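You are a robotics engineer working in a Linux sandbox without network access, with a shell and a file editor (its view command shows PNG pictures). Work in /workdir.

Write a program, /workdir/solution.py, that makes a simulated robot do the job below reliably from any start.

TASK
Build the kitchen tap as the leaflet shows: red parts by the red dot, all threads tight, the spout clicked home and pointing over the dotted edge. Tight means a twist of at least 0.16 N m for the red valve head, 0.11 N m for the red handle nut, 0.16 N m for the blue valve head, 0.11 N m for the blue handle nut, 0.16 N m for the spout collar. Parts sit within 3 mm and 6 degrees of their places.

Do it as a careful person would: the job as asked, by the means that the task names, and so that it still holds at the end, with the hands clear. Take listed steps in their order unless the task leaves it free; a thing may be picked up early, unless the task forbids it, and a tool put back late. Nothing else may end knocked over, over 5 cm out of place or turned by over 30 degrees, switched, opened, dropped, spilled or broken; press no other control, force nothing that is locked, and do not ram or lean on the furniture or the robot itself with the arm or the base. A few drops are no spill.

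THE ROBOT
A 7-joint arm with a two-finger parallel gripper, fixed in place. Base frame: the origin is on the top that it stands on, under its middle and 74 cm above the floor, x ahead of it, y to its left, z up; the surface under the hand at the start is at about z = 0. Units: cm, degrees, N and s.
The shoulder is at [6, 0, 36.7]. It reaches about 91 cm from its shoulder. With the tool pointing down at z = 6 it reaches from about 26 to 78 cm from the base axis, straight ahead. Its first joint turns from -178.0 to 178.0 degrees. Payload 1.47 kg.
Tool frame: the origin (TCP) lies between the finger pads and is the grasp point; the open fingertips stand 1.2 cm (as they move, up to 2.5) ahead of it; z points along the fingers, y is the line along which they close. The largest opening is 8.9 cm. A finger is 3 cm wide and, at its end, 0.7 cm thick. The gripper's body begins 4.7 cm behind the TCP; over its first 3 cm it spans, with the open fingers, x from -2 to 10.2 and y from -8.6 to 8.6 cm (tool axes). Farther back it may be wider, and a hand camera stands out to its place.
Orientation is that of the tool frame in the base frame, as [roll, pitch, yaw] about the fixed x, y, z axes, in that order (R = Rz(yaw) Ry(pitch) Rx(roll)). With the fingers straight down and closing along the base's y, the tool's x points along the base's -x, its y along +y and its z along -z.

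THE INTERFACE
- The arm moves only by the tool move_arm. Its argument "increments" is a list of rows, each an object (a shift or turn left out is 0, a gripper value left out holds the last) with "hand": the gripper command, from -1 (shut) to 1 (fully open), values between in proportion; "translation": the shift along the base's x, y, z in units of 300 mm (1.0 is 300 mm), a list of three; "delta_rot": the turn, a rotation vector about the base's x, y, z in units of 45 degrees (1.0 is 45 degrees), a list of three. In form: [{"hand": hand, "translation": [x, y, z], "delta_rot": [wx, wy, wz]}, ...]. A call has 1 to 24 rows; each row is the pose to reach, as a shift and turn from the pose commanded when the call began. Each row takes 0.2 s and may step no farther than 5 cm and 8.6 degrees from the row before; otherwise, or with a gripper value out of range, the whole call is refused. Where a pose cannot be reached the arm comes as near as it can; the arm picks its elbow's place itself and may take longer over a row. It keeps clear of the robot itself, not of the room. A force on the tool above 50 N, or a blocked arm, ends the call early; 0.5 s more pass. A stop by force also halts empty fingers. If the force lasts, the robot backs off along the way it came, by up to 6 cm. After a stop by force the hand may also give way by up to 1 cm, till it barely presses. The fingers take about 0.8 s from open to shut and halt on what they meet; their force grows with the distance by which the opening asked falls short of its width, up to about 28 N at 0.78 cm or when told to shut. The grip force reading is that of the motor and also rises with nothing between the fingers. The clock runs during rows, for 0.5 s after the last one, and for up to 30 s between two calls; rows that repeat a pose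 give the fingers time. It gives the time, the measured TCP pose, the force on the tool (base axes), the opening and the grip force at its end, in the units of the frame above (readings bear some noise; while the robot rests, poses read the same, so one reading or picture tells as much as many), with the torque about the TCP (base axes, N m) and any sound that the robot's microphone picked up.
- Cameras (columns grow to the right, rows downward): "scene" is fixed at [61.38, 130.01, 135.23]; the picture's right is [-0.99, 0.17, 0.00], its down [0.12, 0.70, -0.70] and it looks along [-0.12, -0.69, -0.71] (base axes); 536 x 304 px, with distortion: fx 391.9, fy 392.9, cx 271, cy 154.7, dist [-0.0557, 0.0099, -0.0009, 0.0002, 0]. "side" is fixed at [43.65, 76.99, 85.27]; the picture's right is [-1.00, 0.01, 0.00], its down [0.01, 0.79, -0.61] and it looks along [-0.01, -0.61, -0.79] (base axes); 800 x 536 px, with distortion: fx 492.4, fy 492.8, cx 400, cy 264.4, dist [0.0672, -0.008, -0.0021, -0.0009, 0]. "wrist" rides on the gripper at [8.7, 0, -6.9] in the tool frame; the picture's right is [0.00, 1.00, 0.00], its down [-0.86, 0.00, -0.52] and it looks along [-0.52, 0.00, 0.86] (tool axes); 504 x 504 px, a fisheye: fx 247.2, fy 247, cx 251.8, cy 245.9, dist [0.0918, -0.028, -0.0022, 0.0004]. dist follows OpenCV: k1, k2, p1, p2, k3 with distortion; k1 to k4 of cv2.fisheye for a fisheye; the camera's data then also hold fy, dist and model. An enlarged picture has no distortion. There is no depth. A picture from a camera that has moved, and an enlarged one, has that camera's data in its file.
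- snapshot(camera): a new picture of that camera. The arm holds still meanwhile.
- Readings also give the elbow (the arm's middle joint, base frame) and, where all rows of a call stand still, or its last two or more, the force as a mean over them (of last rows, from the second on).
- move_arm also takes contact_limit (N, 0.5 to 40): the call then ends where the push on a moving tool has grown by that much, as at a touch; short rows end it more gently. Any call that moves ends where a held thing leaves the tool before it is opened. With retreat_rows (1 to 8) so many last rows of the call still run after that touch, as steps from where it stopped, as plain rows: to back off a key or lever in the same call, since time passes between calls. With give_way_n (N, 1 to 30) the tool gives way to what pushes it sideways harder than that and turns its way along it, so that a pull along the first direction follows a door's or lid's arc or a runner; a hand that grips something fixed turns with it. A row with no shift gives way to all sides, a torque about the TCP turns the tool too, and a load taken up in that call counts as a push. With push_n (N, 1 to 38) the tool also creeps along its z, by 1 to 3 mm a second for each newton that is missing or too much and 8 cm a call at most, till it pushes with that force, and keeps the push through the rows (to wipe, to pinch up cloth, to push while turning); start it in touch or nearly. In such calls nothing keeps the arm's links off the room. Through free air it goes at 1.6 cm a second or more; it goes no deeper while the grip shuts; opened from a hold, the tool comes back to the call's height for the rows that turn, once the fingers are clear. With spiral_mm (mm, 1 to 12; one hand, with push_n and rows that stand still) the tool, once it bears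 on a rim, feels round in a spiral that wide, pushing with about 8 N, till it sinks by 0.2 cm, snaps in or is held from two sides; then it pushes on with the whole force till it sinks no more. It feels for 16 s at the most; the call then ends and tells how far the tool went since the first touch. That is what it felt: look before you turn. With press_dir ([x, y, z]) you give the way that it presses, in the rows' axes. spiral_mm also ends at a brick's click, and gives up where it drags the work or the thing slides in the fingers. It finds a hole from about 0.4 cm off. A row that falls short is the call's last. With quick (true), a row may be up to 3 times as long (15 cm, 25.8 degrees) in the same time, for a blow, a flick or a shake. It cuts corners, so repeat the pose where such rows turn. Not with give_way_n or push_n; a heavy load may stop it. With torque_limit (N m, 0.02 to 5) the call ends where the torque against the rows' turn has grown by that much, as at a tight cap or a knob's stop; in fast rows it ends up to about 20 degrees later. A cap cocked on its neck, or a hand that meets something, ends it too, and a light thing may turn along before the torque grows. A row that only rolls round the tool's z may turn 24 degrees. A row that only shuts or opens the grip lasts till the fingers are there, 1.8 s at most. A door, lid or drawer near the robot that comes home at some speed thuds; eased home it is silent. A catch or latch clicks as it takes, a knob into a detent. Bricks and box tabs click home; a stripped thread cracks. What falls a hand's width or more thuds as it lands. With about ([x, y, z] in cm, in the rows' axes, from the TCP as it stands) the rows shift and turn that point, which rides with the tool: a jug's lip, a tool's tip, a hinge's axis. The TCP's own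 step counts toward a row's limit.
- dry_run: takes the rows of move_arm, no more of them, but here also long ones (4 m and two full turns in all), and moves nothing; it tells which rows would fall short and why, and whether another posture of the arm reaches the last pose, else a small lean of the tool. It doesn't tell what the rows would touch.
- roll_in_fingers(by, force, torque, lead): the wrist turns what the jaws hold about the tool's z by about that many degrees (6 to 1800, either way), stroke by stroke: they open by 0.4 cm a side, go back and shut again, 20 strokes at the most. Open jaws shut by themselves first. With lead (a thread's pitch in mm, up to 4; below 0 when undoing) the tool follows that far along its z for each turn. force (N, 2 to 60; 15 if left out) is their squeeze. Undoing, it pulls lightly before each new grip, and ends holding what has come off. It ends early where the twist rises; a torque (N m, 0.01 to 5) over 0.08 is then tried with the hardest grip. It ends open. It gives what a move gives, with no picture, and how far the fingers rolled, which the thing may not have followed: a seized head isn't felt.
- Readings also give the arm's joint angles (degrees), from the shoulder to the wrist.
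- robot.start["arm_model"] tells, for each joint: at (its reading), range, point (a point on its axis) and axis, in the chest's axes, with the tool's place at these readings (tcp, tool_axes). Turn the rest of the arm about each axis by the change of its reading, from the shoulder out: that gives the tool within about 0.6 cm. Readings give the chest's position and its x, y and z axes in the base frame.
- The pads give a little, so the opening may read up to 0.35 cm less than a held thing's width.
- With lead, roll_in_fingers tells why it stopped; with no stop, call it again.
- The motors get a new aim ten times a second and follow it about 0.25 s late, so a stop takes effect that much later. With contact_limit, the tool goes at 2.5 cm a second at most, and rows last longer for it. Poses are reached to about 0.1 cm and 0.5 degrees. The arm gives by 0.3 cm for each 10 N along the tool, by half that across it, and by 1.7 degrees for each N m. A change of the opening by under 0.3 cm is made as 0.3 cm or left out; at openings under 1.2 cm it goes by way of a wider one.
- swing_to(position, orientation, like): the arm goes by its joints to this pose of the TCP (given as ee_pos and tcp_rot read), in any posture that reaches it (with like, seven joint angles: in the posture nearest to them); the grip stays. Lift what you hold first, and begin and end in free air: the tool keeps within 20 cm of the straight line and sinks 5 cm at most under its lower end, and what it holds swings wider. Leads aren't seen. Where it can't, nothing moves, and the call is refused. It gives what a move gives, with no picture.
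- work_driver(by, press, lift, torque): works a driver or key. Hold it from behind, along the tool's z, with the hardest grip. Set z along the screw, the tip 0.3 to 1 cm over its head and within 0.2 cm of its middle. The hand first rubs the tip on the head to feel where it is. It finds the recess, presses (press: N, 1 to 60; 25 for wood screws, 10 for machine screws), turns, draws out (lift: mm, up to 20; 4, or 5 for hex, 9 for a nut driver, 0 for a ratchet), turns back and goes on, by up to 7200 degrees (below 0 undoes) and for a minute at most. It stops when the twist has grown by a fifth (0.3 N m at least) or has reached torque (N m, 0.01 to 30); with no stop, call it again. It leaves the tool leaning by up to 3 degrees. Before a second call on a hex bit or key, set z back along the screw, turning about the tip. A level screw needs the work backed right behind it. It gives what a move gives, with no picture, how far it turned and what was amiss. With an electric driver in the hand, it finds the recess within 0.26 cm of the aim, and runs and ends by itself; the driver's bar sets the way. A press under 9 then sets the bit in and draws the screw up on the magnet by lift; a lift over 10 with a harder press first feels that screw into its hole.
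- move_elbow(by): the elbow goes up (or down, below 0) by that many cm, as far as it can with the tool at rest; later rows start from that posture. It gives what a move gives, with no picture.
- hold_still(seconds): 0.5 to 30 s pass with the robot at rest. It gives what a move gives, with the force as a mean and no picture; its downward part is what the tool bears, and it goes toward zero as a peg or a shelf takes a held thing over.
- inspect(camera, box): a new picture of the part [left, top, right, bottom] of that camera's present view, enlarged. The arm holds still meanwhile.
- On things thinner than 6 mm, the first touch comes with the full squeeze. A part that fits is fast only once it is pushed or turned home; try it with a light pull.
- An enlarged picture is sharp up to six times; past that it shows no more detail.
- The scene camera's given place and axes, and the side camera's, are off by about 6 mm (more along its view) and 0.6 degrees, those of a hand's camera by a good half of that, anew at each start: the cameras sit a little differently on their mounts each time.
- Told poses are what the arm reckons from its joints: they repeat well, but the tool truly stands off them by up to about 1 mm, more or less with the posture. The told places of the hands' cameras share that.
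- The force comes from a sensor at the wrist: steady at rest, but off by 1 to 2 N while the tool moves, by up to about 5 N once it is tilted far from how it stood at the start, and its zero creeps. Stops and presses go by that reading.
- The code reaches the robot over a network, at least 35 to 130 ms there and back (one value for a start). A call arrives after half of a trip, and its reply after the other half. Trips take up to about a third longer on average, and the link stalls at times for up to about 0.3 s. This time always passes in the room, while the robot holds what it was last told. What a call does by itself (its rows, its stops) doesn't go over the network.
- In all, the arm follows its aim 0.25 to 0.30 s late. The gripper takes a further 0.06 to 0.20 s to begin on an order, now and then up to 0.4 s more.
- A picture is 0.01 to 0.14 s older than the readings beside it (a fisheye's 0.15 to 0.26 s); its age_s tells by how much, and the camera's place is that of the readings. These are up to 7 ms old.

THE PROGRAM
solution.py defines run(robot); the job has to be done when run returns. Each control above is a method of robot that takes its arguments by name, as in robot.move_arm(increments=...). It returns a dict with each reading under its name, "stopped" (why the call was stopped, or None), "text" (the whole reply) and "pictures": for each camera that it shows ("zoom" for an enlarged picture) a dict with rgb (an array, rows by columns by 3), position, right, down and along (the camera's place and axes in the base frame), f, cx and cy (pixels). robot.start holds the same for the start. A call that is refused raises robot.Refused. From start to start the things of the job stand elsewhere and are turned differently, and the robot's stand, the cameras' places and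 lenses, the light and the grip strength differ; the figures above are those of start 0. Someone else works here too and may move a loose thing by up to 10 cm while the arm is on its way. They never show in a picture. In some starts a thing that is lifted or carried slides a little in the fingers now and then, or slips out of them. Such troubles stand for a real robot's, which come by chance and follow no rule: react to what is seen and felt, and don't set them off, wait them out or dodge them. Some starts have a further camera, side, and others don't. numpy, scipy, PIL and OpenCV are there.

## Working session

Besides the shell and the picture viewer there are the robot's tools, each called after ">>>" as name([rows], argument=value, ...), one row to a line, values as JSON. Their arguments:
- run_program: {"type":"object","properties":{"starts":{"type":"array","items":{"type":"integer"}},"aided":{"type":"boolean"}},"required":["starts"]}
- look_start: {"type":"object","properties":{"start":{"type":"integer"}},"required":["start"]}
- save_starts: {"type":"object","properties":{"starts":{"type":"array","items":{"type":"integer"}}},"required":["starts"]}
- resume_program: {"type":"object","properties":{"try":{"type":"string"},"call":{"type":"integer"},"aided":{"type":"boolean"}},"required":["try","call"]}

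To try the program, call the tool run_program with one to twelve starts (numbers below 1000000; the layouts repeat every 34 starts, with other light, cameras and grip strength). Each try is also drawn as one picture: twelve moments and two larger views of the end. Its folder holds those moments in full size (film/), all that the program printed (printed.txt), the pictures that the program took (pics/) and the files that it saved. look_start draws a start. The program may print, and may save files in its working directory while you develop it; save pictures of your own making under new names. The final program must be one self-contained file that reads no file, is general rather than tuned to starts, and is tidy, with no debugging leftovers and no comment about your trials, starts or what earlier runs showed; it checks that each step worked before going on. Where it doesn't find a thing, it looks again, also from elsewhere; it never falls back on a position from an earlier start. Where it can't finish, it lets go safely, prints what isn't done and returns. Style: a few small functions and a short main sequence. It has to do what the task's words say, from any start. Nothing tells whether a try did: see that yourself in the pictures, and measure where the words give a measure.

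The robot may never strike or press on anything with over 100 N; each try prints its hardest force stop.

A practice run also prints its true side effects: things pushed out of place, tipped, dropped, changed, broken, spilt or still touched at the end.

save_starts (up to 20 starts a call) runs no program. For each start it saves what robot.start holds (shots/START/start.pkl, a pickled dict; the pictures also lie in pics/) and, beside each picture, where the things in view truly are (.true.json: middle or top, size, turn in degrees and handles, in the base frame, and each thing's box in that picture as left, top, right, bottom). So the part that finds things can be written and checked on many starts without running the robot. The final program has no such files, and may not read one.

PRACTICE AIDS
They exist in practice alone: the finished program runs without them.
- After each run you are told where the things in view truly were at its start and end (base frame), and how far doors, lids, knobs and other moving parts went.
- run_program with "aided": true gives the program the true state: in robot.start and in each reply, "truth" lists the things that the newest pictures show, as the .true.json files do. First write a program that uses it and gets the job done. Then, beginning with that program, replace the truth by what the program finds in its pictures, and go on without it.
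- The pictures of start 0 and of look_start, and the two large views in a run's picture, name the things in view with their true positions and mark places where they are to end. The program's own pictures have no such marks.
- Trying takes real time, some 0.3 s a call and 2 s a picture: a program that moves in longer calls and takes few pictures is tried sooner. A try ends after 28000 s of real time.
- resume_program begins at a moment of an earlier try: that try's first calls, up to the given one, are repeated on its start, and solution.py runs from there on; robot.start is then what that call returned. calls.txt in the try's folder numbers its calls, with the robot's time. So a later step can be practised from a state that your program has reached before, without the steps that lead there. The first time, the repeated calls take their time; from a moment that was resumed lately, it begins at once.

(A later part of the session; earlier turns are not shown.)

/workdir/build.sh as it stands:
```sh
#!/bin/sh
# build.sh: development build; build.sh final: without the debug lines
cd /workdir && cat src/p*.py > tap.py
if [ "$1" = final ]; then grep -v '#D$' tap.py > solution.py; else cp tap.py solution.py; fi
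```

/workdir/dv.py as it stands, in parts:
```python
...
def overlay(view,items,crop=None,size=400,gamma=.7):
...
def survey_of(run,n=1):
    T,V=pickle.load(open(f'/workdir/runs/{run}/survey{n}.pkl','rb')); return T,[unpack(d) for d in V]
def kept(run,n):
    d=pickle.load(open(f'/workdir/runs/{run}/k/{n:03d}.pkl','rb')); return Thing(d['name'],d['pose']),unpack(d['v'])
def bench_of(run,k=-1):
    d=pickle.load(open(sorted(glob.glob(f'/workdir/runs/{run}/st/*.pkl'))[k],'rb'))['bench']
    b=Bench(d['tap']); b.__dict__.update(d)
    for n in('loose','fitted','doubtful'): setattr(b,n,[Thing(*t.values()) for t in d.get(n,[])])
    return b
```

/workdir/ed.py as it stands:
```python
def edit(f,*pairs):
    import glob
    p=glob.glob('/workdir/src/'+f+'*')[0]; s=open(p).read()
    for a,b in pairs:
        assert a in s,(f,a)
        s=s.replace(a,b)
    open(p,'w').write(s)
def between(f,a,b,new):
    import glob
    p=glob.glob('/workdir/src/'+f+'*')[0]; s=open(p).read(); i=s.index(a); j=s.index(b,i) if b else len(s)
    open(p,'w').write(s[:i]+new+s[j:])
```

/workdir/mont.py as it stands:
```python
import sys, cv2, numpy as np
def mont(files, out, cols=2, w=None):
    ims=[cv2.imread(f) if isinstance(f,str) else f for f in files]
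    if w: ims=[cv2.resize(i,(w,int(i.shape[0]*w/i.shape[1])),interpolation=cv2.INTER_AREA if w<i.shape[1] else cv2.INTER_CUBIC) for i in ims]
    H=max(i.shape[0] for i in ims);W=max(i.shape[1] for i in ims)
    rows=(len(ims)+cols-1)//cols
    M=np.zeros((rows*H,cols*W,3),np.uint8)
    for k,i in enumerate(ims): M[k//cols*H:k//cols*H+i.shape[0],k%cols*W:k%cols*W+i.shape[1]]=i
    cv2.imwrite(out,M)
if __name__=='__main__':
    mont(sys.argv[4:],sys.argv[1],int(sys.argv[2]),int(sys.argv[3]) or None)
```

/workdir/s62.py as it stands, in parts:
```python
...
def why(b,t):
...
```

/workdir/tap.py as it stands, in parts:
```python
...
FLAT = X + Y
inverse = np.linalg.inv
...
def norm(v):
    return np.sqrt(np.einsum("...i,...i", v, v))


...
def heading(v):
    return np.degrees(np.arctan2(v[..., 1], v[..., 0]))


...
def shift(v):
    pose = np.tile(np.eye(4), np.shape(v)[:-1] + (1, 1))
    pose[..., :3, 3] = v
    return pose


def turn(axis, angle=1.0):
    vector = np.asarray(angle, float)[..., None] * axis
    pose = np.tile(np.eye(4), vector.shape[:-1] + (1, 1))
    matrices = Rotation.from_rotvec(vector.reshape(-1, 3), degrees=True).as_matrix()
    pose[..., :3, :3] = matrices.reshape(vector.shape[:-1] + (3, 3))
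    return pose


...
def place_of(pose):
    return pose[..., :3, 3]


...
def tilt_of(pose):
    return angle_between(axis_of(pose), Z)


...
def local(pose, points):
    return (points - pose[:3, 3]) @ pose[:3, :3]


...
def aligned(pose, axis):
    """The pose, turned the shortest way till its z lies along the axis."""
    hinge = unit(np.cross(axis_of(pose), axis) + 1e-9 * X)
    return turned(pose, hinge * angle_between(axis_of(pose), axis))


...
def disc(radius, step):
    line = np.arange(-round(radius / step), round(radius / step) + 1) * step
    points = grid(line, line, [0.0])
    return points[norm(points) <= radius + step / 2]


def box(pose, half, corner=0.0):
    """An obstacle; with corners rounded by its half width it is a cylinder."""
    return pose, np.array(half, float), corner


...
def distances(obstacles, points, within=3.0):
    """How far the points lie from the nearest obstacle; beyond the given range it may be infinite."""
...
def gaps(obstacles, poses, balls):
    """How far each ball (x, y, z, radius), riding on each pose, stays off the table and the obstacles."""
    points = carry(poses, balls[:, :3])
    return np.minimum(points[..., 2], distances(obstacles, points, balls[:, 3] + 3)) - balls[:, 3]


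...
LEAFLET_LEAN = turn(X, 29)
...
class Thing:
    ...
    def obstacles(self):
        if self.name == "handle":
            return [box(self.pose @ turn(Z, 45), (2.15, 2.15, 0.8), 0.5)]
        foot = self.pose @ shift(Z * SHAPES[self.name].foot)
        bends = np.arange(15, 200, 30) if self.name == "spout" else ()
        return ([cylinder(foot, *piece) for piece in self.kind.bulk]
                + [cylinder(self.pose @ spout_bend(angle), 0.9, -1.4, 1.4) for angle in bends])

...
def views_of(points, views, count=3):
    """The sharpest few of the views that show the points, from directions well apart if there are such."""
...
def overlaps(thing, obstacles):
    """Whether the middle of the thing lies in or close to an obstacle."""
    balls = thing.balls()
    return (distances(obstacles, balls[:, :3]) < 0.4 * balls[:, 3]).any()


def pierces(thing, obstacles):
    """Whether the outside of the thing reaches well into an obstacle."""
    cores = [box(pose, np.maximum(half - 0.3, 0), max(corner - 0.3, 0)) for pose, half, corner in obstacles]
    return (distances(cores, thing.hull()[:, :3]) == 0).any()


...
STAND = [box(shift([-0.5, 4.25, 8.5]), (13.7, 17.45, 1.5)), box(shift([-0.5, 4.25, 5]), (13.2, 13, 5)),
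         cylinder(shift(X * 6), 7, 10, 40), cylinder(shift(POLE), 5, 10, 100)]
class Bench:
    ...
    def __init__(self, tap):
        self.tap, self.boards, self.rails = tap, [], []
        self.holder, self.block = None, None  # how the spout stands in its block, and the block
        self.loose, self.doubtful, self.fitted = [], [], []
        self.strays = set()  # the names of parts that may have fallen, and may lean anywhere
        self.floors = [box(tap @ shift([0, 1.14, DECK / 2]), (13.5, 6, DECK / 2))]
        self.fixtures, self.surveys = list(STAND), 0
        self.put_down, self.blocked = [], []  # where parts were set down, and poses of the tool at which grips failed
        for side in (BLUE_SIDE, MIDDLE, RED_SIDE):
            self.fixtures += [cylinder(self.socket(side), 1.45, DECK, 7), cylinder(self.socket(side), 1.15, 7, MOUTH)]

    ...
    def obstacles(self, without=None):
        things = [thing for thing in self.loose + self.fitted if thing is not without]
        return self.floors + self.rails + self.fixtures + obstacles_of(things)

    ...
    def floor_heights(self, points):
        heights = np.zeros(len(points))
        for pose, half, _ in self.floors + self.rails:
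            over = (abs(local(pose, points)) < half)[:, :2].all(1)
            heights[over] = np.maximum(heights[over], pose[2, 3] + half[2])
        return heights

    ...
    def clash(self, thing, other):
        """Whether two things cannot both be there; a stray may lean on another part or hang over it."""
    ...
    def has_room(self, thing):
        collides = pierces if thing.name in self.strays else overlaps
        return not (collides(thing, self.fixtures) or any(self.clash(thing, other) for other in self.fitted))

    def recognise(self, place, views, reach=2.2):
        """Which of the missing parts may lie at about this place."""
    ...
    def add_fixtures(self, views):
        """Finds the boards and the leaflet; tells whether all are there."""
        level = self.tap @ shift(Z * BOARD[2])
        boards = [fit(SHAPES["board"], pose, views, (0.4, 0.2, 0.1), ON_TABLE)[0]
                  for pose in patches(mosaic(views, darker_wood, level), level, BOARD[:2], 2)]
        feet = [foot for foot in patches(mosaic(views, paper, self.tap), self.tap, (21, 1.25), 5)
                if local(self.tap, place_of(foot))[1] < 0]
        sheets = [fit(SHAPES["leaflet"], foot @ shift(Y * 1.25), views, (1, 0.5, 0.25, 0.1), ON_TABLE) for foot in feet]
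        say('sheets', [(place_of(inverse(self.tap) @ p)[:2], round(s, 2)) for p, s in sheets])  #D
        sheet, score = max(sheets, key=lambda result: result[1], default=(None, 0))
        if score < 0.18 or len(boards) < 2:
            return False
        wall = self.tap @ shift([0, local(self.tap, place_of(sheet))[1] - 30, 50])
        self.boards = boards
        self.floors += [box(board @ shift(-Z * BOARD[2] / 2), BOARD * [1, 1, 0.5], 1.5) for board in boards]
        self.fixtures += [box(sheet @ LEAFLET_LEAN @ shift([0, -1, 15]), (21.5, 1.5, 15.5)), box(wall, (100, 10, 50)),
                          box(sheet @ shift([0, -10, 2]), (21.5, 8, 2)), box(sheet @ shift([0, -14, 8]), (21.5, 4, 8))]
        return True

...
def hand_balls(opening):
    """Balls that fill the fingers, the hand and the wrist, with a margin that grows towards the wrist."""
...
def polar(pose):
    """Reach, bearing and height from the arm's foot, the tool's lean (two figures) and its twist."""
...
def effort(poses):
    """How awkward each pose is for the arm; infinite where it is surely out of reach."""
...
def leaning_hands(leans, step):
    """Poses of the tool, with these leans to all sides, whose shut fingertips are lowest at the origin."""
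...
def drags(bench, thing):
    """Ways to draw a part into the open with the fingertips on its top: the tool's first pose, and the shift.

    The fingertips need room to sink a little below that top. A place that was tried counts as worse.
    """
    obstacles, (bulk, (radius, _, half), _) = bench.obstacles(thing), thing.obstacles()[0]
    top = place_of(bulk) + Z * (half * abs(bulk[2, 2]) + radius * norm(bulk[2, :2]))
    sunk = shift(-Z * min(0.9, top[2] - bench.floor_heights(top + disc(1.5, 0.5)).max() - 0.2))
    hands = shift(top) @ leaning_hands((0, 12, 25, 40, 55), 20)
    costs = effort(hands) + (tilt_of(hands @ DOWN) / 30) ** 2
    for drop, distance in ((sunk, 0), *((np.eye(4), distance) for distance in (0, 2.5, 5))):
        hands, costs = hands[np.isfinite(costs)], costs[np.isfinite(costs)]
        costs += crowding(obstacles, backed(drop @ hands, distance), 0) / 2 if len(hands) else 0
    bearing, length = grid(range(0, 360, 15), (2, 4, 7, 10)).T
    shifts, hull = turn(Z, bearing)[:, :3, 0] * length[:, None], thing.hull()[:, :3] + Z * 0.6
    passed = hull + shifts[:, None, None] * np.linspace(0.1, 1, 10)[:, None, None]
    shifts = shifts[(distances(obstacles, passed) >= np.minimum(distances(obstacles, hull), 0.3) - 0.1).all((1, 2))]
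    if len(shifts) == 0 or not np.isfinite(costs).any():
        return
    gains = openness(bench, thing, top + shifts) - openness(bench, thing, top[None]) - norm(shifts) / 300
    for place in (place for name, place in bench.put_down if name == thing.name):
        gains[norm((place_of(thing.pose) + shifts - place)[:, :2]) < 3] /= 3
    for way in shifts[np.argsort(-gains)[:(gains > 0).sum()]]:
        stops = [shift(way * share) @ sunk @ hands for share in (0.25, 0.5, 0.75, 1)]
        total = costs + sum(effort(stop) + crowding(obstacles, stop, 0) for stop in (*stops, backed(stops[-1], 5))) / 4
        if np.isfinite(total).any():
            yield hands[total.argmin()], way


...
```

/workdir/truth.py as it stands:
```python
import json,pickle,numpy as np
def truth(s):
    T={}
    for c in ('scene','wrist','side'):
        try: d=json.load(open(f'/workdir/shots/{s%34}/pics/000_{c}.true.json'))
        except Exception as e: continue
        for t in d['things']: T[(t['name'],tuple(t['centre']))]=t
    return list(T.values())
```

View /workdir/t.png

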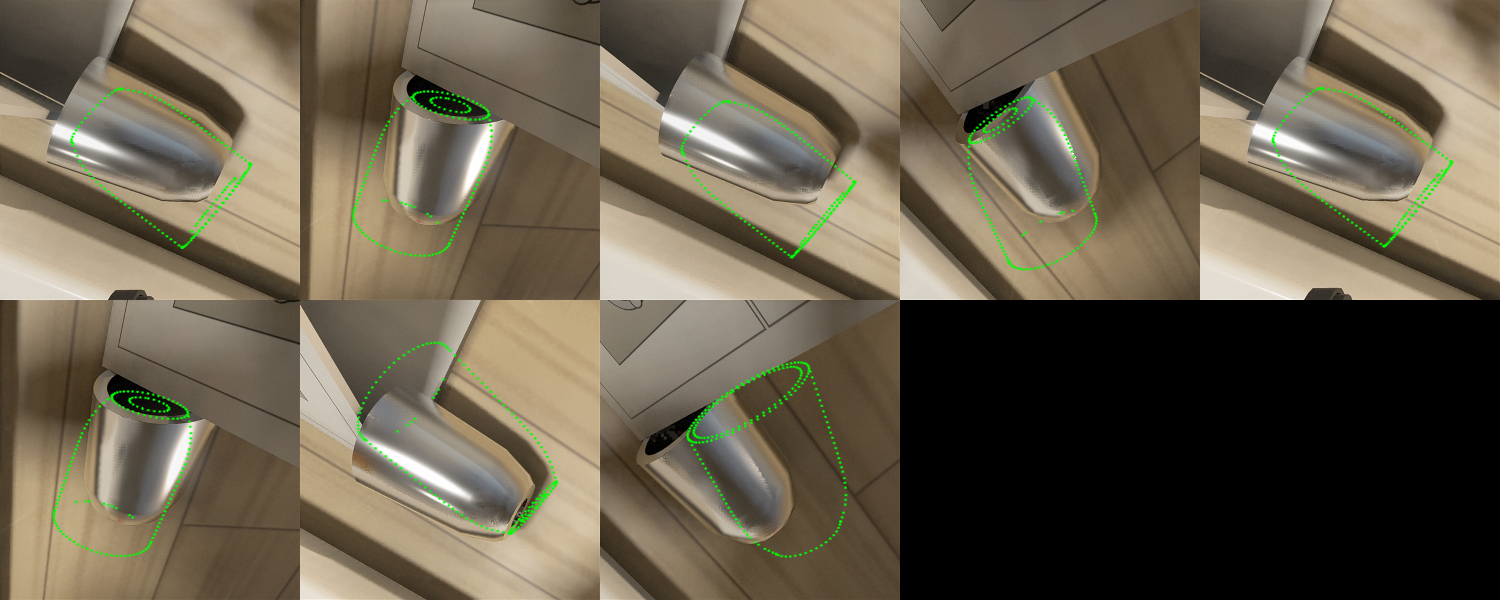

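```bash
cd /workdir; cat > e1.py <<'E'
from ed import *
edit('p4',('''        self.fixtures, self.surveys = list(STAND), 0
''','''        self.fixtures, self.leaflet, self.surveys = list(STAND), [], 0
'''),('''        collides = pierces if thing.name in self.strays else overlaps
        return not (collides(thing, self.fixtures) or any(self.clash(thing, other) for other in self.fitted))
''','''        """A stray may reach under the leaflet, whose stand is open at its sides."""
        if any(self.clash(thing, other) for other in self.fitted):
            return False
        if thing.name not in self.strays:
            return not overlaps(thing, self.fixtures)
        solid = [fixture for fixture in self.fixtures if all(fixture is not part for part in self.leaflet)]
        return not pierces(thing, solid) and distances(self.leaflet, place_of(thing.pose)[None])[0] > 0
'''),('''        self.fixtures += [box(sheet @ LEAFLET_LEAN @ shift([0, -1, 15]), (21.5, 1.5, 15.5)), box(wall, (100, 10, 50)),
                          box(sheet @ shift([0, -10, 2]), (21.5, 8, 2)), box(sheet @ shift([0, -14, 8]), (21.5, 4, 8))]
''','''        self.leaflet = [box(sheet @ LEAFLET_LEAN @ shift([0, -1, 15]), (21.5, 1.5, 15.5)),
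                        box(sheet @ shift([0, -10, 2]), (21.5, 8, 2)), box(sheet @ shift([0, -14, 8]), (21.5, 4, 8))]
        self.fixtures += [*self.leaflet, box(wall, (100, 10, 50))]
'''))
E
./py e1.py; ./build.sh; sed -n '/^def distances/,/^def /p' src/p*.py; cat > s76.py <<'E'
from dv import *
from s62 import why
run='036_start248'; b=bench_of(run); b.leaflet=[b.fixtures[k] for k in(10,12,13)]; b.strays={'shroud'}; p=np.array([43,33.3,2.1])
for k in range(5,10):
    T,V=survey_of(run,k); near=views_of(p+disc(2.5,2.5),V)
    F=b.recognise(p*FLAT,near); print(k,[(t.name,round(t.score,2),int(tilt_of(t.pose)),place_of(t.pose)) for t in F])
n=len(glob.glob(f'runs/{run}/k/*.pkl')); K=[kept(run,k) for k in range(n)]; vs=[v for t,v in K if norm(place_of(t.pose)-p)<2.5]
for k in range(0,8,2):
    F=b.recognise(p*FLAT,vs[k:k+2]); print([(t.name,round(t.score,2),int(tilt_of(t.pose)),place_of(t.pose)) for t in F])
    if F: t=max(F,key=evidence)
b.loose=[x for x in b.loose if x.name!='shroud']+[t]; why(b,t); print([(polar(h),s) for h,s in itertools.islice(drags(b,t),3)])
run='036_start251'; b=bench_of(run); n=len(glob.glob(f'runs/{run}/k/*.pkl')); t,v=kept(run,n-1)
b.loose=[x for x in b.loose if x.name not in('gasket','red head','blue head')]+[t]; why(b,t); print([(polar(h),s) for h,s in itertools.islice(drags(b,t),3)])
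cv2.imwrite('t.png',np.hstack([overlay(kept(run,k)[1],[(t.name,t.pose)],None,400) for k in(n-1,n-2,n-3)]))
E
./py s76.py
```

```text
def distances(obstacles, points, within=3.0):
    """How far the points lie from the nearest obstacle; beyond the given range it may be infinite."""
    least = np.full(points.shape[:-1], np.inf)
    for pose, half, corner in obstacles:
        near = norm(points - place_of(pose)) < norm(half) + within
        beyond = abs(local(pose, points[near])) - half
        aside = np.maximum(norm(np.maximum(beyond[:, :2] + corner, 0)) - corner, 0)
        least[near] = np.minimum(least[near], np.hypot(aside, np.maximum(beyond[:, 2], 0)))
    return least


def gaps(obstacles, poses, balls):
5 [('shroud', 0.24, 95, array([42.44, 32.65,  2.38])), ('shroud', 0.23, 94, array([41.9 , 32.93,  3.18])), ('handle', 0.13, 171, array([42.37, 33.9 ,  0.73]))]
6 [('shroud', 0.17, 168, array([43.04, 34.11,  3.5 ])), ('shroud', 0.2, 99, array([42.05, 32.47,  2.14]))]
7 [('shroud', 0.18, 119, array([44.19, 33.32,  2.94])), ('shroud', 0.21, 89, array([41.62, 32.96,  2.81]))]
8 [('shroud', 0.21, 94, array([42.19, 32.73,  2.59])), ('shroud', 0.21, 94, array([41.16, 33.71,  3.49])), ('handle', 0.12, 172, array([42.3 , 34.05,  0.95]))]
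9 [('shroud', 0.26, 95, array([43.16, 33.22,  1.74])), ('shroud', 0.2, 135, array([44.26, 32.93,  3.99]))]
[('shroud', 0.25, 92, array([43.28, 33.16,  1.81])), ('shroud', 0.29, 90, array([43.41, 33.14,  1.88]))]
[('shroud', 0.31, 96, array([43.13, 33.3 ,  2.03])), ('shroud', 0.29, 91, array([43.1 , 33.29,  1.77]))]
[('shroud', 0.28, 94, array([43.3 , 33.28,  1.74])), ('shroud', 0.21, 93, array([43.25, 33.19,  1.81]))]
[('shroud', 0.45, 96, array([43.02, 33.3 ,  1.97])), ('shroud', 0.45, 96, array([43.03, 33.3 ,  1.99]))]
shroud [43.02 33.3   1.97] [ 0.01 -0.99 -0.11] [49.8  41.97] floor [0.]
[('shroud', array([43. , 33.3,  2. ]))]
grasps 89
78.0 2.242801815667912 [ 49.44  41.5    3.48  13.72 -11.92  49.31] [-1.56 -0.    0.38]
70.0 2.2640776392133466 [ 49.3   41.31   3.4   19.84 -17.07  49.5 ] [-1.5 -0.   0.6]
62.0 2.386254170328659 [ 49.18  41.14   3.29  25.99 -22.19  49.67] [-1.41 -0.    0.8 ]
70.0 2.3874996007076454 [ 49.6   41.71   3.62  19.72 -17.21  49.1 ] [-1.67  0.    0.13]
62.0 2.392175262828349 [ 49.45  41.51   3.57  25.85 -22.35  49.31] [-1.65  0.    0.36]
plans 123
5.9 [ 49.19  40.42   3.35  52.06 -28.9   43.7 ] [ 57.68  64.59   5.2  -31.28  21.57  55.41] 0.00011459665254114654
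5.9 [ 49.19  40.42   3.35  52.06 -28.9   43.7 ] [ 56.46  67.34   5.2  -30.21  23.05  52.66] 0.00011459665254114654
5.97 [ 49.19  40.42   3.35  52.06 -28.9   43.7 ] [ 55.37  70.21   5.2  -29.02  24.53  49.79] 0.00011459665254114654
6.09 [ 49.31  41.32   3.49  32.   -27.46  49.51] [ 58.63  62.03   5.1  -42.58  13.04  72.97] 9.472351235529255
6.1 [ 49.31  41.32   3.49  32.   -27.46  49.51] [ 57.28  64.68   5.1  -41.93  14.99  70.32] 9.472351235529255
deep enough 2194
in reach 652 1930
94.0 0.0 0.08 [49.72 41.88  3.56  1.58 -1.49 48.91] [-1.59 -0.   -0.06] -1.57 [ 2.   3.7 -6.7  2.1] -1.57 [ 2.   3.7 -6.7  2.1]
102.0 0.0 0.09 [49.87 42.07  3.56 -4.44  3.78 48.71] [-1.56 -0.   -0.28] -2.1 [ 2.   3.7 -6.7  2.1] -2.1 [ 2.   3.7 -6.7  2.1]
86.0 0.0 0.12 [49.58 41.69  3.54  7.63 -6.73 49.11] [-1.59 -0.    0.16] -0.39 [ 2.   3.7 -6.7  2.1] -0.39 [ 2.   3.7 -6.7  2.1]
110.0 0.0 0.16 [ 50.02  42.26   3.52 -10.42   9.09  48.52] [-1.5 -0.  -0.5] -2.17 [ 0.    5.45 -6.5   2.4 ] -2.17 [ 0.    5.75 -6.5   2.4 ]
94.0 0.0 0.16 [ 49.42  42.2    3.51  -8.47 -12.6   47.25] [-1.54 -0.41 -0.06] -0.28 [ 0.  -4.5 -3.9  1.9] -0.78 [-0.5  -4.4  -2.17  1.5 ]
94.0 0.08 0.08 [50.05 42.31  3.58  1.56 -1.51 48.48] [-1.56 -0.   -0.56] -2.07 [ 2.   3.7 -6.7  2.1] -2.07 [ 2.   3.7 -6.7  2.1]
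94.0 0.08 0.08 [49.4  41.44  3.54  1.59 -1.48 49.35] [-1.63  0.    0.44] -1.07 [ 2.   3.7 -6.7  2.1] -1.07 [ 2.   3.7 -6.7  2.1]
102.0 0.08 0.09 [50.2  42.5   3.5  -4.41  3.81 48.29] [-1.46 -0.   -0.77] -2.1 [ 2.   3.7 -6.7  2.1] -2.1 [ 2.   3.7 -6.7  2.1]
102.0 0.0 0.18 [50.18 41.77  3.5   4.97 15.03 51.4 ] [-1.51  0.4  -0.28] -3.6 [  0.8   2.5 -12.    3.6] -3.6 [  0.8   2.5 -12.    3.6]
102.0 0.08 0.1 [49.54 41.64  3.61 -4.47  3.74 49.14] [-1.67  0.    0.21] -2.1 [ 2.   3.7 -6.7  2.1] -2.1 [ 2.   3.7 -6.7  2.1]
94.0 0.0 0.18 [50.04 41.57  3.51 11.22  9.97 50.55] [-1.54  0.41 -0.06] -2.22 [  0.   0. -30.  10.] -2.22 [  0.   0. -30.  10.]
102.0 0.0 0.19 [ 49.57  42.39   3.5  -14.38  -7.    46.01] [-1.51 -0.4  -0.28] -0.77 [ 0.    5.45 -6.5   2.4 ] -0.83 [ 0.    5.75 -6.5   2.4 ]
[array([-26.44, -17.47,   0.78]), array([ 36.3 , -17.31,   0.78])]
[(array([ 49.05,  43.14,   7.06,  11.69,  -2.73, -43.14]), array([ 5.  , -8.66,  0.  ])), (array([ 49.05,  43.14,   7.06,  11.69,  -2.73, -43.14]), array([ 2.59, -9.66,  0.  ])), (array([ 49.05,  43.14,   7.06,  11.69,  -2.73, -43.14]), array([ 3.5 , -6.06,  0.  ]))]
gasket [58.85 19.42  0.09] [-0.   -0.04  1.  ] [56.3  20.18] floor [0.]
[('gasket', array([58.8, 19.4,  0.1]))]
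grasps 0
plans 0
deep enough 22
in reach 0 3402
-7.0 inf 0.03 [ 56.46  19.81   7.3   -0.3   -7.49 -19.86] [0.29 0.   7.21] 0.04 [-1.5   2.2   2.49  0.01] 0.11 [-1.5   2.8   2.4   0.01]
-14.0 inf 0.08 [ 55.61  20.12   7.42  -2.77 -14.05 -20.31] [-0.62  0.    7.33] 0.04 [-1.5   2.2   2.49  0.01] 0.11 [-1.5   2.8   2.4   0.01]
-18.0 inf 0.12 [ 55.1   20.31   7.47  -4.23 -17.79 -20.58] [-1.16  0.    7.39] 0.04 [-1.5   2.2   2.49  0.01] 0.11 [-1.5   2.8   2.4   0.01]
-22.0 inf 0.18 [ 54.57  20.51   7.51  -5.73 -21.51 -20.87] [-1.72  0.    7.43] 0.04 [-1.5   2.2   2.49  0.01] 0.11 [-1.5   2.8   2.4   0.01]
-30.0 inf 0.33 [ 53.44  20.96   7.55  -8.84 -28.91 -21.48] [-2.92  0.    7.47] 0.04 [-1.5   2.2   2.49  0.01] 0.1 [-1.5   2.8   2.4   0.01]
-38.0 inf 0.52 [ 52.18  21.5    7.52 -12.15 -36.22 -22.18] [-4.28  0.    7.45] 0.04 [-1.5   2.2   2.49  0.01] 0.09 [-1.5   2.8   2.4   0.01]
-46.0 inf 0.76 [ 50.7   22.16   7.45 -15.72 -43.43 -23.03] [-5.88  0.    7.37] 0.04 [-1.5   2.2   2.49  0.01] 0.09 [-1.5   2.8   2.4   0.01]
-54.0 inf 1.05 [ 48.85  23.04   7.31 -19.7  -50.47 -24.11] [-7.88  0.    7.25] 0.4 [-1.5   2.2   2.49  0.01] 0.08 [-1.5   2.8   2.4   0.01]
-62.0 inf 1.39 [ 46.31  24.39   7.13 -24.4  -57.18 -25.66] [-10.66   0.     7.07] 1.96 [-0.85  2.15  1.69  0.65] 1.64 [-0.85  2.75  1.6   0.65]
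-70.0 inf inf [ 42.24  26.93   6.89 -30.78 -63.05 -28.42] [-15.17   0.     6.85] -2.58 [  0.   0. -30.  10.] -2.58 [  0.   0. -30.  10.]
-78.0 inf inf [ 48.61  23.37   3.09 -30.3  -72.05 -25.11] [-8.22  0.    3.02] -2.3 [-4.9  1.2 -9.5  2.5] -2.3 [-4.9  1.2 -9.5  2.5]
-86.0 inf inf [ 42.54  26.99   2.35 -38.77 -76.94 -29.  ] [-14.93   0.     2.3 ] -7.69 [  0.   0. -30.  10.] -7.69 [  0.   0. -30.  10.]
[array([-14.58,  -2.28,  -1.1 ]), array([45.14, -2.  , -1.1 ])]
[]
```

View /workdir/t.png

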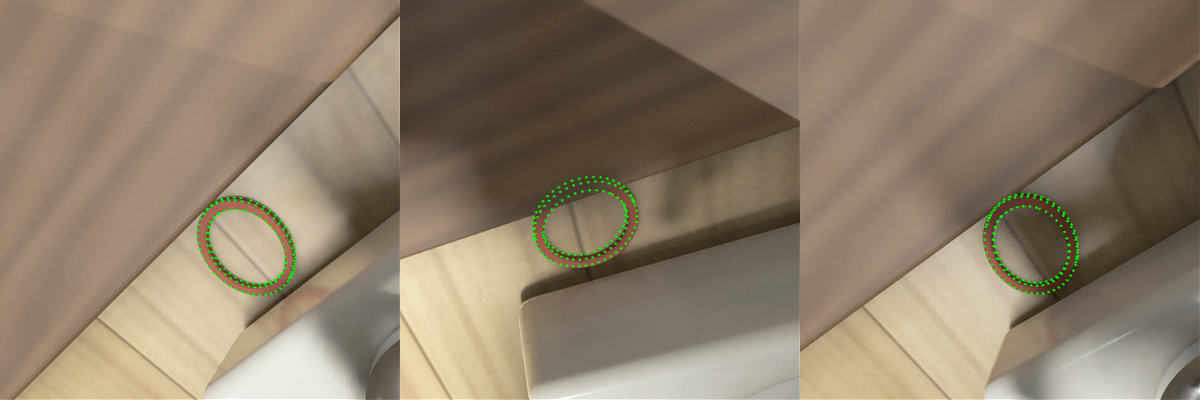

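```bash
cd /workdir; cat > e1.py <<'E'
from ed import *
edit('p7',('''    hands = shift(top) @ leaning_hands((0, 12, 25, 40, 55), 20)
''','''    square = turn(Z, heading(bench.tap[:3, 0]))  # the gaps between the deck and the boards run this way
    hands = shift(top) @ square @ leaning_hands((0, 12, 25, 40, 55), 18)
'''),('''    shifts, hull = turn(Z, bearing)[:, :3, 0] * length[:, None], thing.hull()[:, :3] + Z * 0.6
''','''    shifts, hull = (square @ turn(Z, bearing))[:, :3, 0] * length[:, None], thing.hull()[:, :3] + Z * 0.6
'''))
E
./py e1.py; ./build.sh; cat > s77.py <<'E'
from dv import *
run='036_start251'; b=bench_of(run); n=len(glob.glob(f'runs/{run}/k/*.pkl')); t,v=kept(run,n-1)
b.loose=[x for x in b.loose if x.name not in('gasket','red head','blue head')]+[t]
t.pose=aligned(t.pose,Z); t.pose[2,3]=.15
print([(polar(h),s) for h,s in itertools.islice(drags(b,t),4)])
thing=t;bench=b
obstacles, (bulk, (radius, _, half), _) = bench.obstacles(thing), thing.obstacles()[0]
top = place_of(bulk) + Z * (half * abs(bulk[2, 2]) + radius * norm(bulk[2, :2]))
sunk = shift(-Z * min(0.9, top[2] - bench.floor_heights(top + disc(1.5, 0.5)).max() - 0.2)); print(top,sunk[2,3],local(b.tap,top))
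square = turn(Z, heading(bench.tap[:3, 0]))
hands = shift(top) @ square @ leaning_hands((0, 12, 25, 40, 55), 18)
g=gaps(obstacles,hands,hand_balls(0)); k=np.argsort(-g.min(1))[:8]
for i in k: print(polar(hands[i]),g[i].min(),hand_balls(0)[g[i].argmin()],effort(hands[i:i+1]))
hull=thing.hull()[:, :3] + Z * 0.6; print(distances(obstacles,hull))
print([ (local(b.tap,place_of(x)),heading((inverse(b.tap)@x)[:3,0])) for x in b.boards])
E
./py s77.py
```

```text
[]
[58.85 19.42  0.3 ] -0.10000000012237192 [15.26  4.46  0.3 ]
[  56.71   21.18    3.04  -53.77   11.56 -120.13] 0.03532495487151422 [1.5  0.7  2.44 0.01] [2.56]
[  56.54   20.06    2.82  -11.91   -1.46 -155.01] 0.007215141001517322 [-0.8   0.95  0.64  1.  ] [2.69]
[ 56.54  20.06   2.82 -11.91  -1.46  24.99] 0.0072151410015171 [ 0.8  -0.95  0.64  1.  ] [0.09]
[  56.36   20.43    2.82    8.83    8.13 -155.38] 0.003612035052264706 [-0.85  0.65  1.64  0.65] [2.7]
[56.36 20.43  2.82  8.83  8.13 24.62] 0.003612035052264706 [ 0.85 -0.65  1.64  0.65] [0.08]
[  57.     21.      3.04  -47.65   27.46 -137.95] -0.01 [1.5  0.7  2.44 0.01] [inf]
[ 57.14  19.29   2.99 -17.29  18.06 115.76] -0.04552201237754416 [0.8  0.95 0.64 1.  ] [1.22]
[ 57.14  19.29   2.99 -17.29  18.06 -64.24] -0.045522012377544385 [-0.8  -0.95  0.64  1.  ] [0.42]
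[0.54 0.08 0.5  1.55 0.7  0.26 0.7  1.61 0.54 0.08 0.5  1.55 0.7  0.26 0.7  1.61]
[(array([29.79,  7.04,  1.19]), 1.1833789017863798), (array([-29.88,   6.55,   1.2 ]), -0.129423321639189)]
```

```bash
cd /workdir; cp -r src src_bak13; ./build.sh final; wc solution.py; ./py -m pyflakes solution.py 2>&1 | head; awk 'length>120{print FILENAME": "FNR": "length}' solution.py; grep -n "say(\|keep(\|keep_views\|dev\b\|dbg\|pickle\|open(\|#D\|extra(" solution.py; head -40 solution.py; tail -32 solution.py; grep -n "#" solution.py | grep -v "# -----" | cut -c1-170; cat > lint.py <<'E'
import ast,re,builtins,symtable
src=open('solution.py').read(); tree=ast.parse(src)
top=symtable.symtable(src,'s','exec'); names={s.get_name() for s in top.get_symbols() if s.is_assigned() or s.is_imported() or s.is_namespace()}
def walk(t):
    for s in t.get_symbols():
        if s.is_global() and s.is_referenced() and s.get_name() not in names and not hasattr(builtins,s.get_name()): print('undefined',s.get_name(),'in',t.get_name())
    if t.get_type()=='function':
        free={x for c in t.get_children() for x in allfree(c)}
        for s in t.get_symbols():
            if s.is_local() and not s.is_referenced() and s.get_name() not in free and s.get_name() not in('_','self') and not s.get_name().startswith('.'): print('unused local',s.get_name(),'in',t.get_name())
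    for c in t.get_children(): walk(c)
def allfree(t): return {s.get_name() for s in t.get_symbols() if s.is_free()}|{x for c in t.get_children() for x in allfree(c)}
walk(top)
for n in sorted(names|{f.name for f in ast.walk(tree) if isinstance(f,ast.FunctionDef)}):
    if len(re.findall(r'\b'+n+r'\b',src))<2: print('unused',n)
E
./py lint.py
```

```text
  2441  15447 120633 solution.py
python3.13: No module named pyflakes
"""Builds the kitchen tap of the leaflet.

Lengths are in cm and angles in degrees. A pose is a 4 x 4 matrix in the base frame; a part's own
frame lies in its middle, with z along its axis, upward as it sits on the tap.
"""
import collections
import copy
import dataclasses
import functools
import itertools

import cv2
import numpy as np
from scipy.spatial.transform import Rotation

X, Y, Z = np.eye(3)
FLAT = X + Y
inverse = np.linalg.inv


class Trouble(Exception):
    """A step did not go as it should."""


class Lost(Trouble):
    """A step that there is no point in trying again."""


# ---------------------------------------------------------------- geometry

def norm(v):
    return np.sqrt(np.einsum("...i,...i", v, v))


def unit(v):
    return v / (norm(v)[..., None] + 1e-12)


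def wrap(angle, period=360):
    return (angle + period / 2) % period - period / 2

# ---------------------------------------------------------------- the job

def withdraw(arm, bench):
    """Leaves the hand empty and high above the table."""
    try:
        if arm.held and arm.is_holding():
            put_aside(arm, bench)
    except (Trouble, arm.robot.Refused):
        arm.feel_to(shift(-Z * arm.pose[2, 3]) @ arm.aim)
    try:
        if arm.held or arm.pose[2, 3] < 22:
            let_go(arm, arm.opening)
        arm.rise(HANDY, polar(arm.aim)[1], 0, bench.obstacles() if bench else STAND)
    except (Trouble, arm.robot.Refused) as trouble:
        print("The hand is not quite clear:", trouble)


def run(robot):
    arm, bench = Arm(robot), None
    try:
        bench = Bench(find_tap(arm))
        survey(arm, bench)
        for name, side in LEAFLET:
            fit_part(arm, bench, name, side)
            bench.fitted.append(Thing(name, bench.seat(name, side)))
        aim_spout(arm, bench)
        print("The tap is built.")
    except (Trouble, robot.Refused) as trouble:
        left = [f"{name} {SIDES[side]}" for name, side in LEAFLET[len(bench.fitted) if bench else 0:]]
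        print(f"Cannot finish: {trouble}. Not done: {', '.join(left) or 'pointing the spout'}.")
    withdraw(arm, bench)
385:    bulk: list  # cylinders round the part: radius, from and to which height
386:    tilts: tuple  # at which tilts it may come to rest
387:    width: float  # between the fingers
388:    grips: list  # height on the part, and depth between the fingers
389:    entry: float  # where it first meets the tap
390:    caught: float  # from where on it may be let go
391:    seat: float  # where it ends
392:    probe: tuple  # the opening at which the fingertips land on it, and at which height on it
393:    twist: float = 0  # N m to which it is screwed down
394:    lead: float = 0  # mm by which its thread sinks in a turn
395:    pinch: float = 0  # the opening asked to hold it
396:    clearance: float = 1.2  # from how far over its entry it is lowered
437:    tries: int = 0  # how often it has been looked at closely
927:        self.holder, self.block = None, None  # how the spout stands in its block, and the block
929:        self.strays = set()  # the names of parts that may have fallen, and may lean anywhere
932:        self.put_down, self.blocked = [], []  # where parts were set down, and poses of the tool at which grips failed
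1099:HANDY, HIGH = 38, 38  # a reach at which the arm turns freely, and a height above everything on the table
1600:        ends = [0] if norm(place_of(thing.pose - bench.tap)[:2]) < 3 else [0, 10]  # stem and outlet look alike
1644:PLAY = 1.2  # by how much the fingers open wider than what they take
1649:    hold: np.ndarray  # the tool in the part's frame
1650:    goal: np.ndarray  # where the part is taken to
1652:    way: np.ndarray = None  # the hand's way to the part
1759:    ways = [(toppling * k / 4, 0, k * k) for k in range(4)]  # tilt, height of release, cost
1843:    square = turn(Z, heading(bench.tap[:3, 0]))  # the gaps between the deck and the boards run this way
unused local colour in tap_shape
unused local foot in obstacles
unused local ring in hull
unused local down in coarse
unused local right in coarse
unused local slopes in coarse
unused local shape in search
unused local frame in patches
unused local bench in spout_lying
unused local views in spout_lying
unused local arc in spout_in_hand
unused local without in obstacles
unused local name in named
unused local everything in grasps
unused local costs in stands
unused local lying in stands
unused local without in count_holds
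unused local now in in_the_way
```

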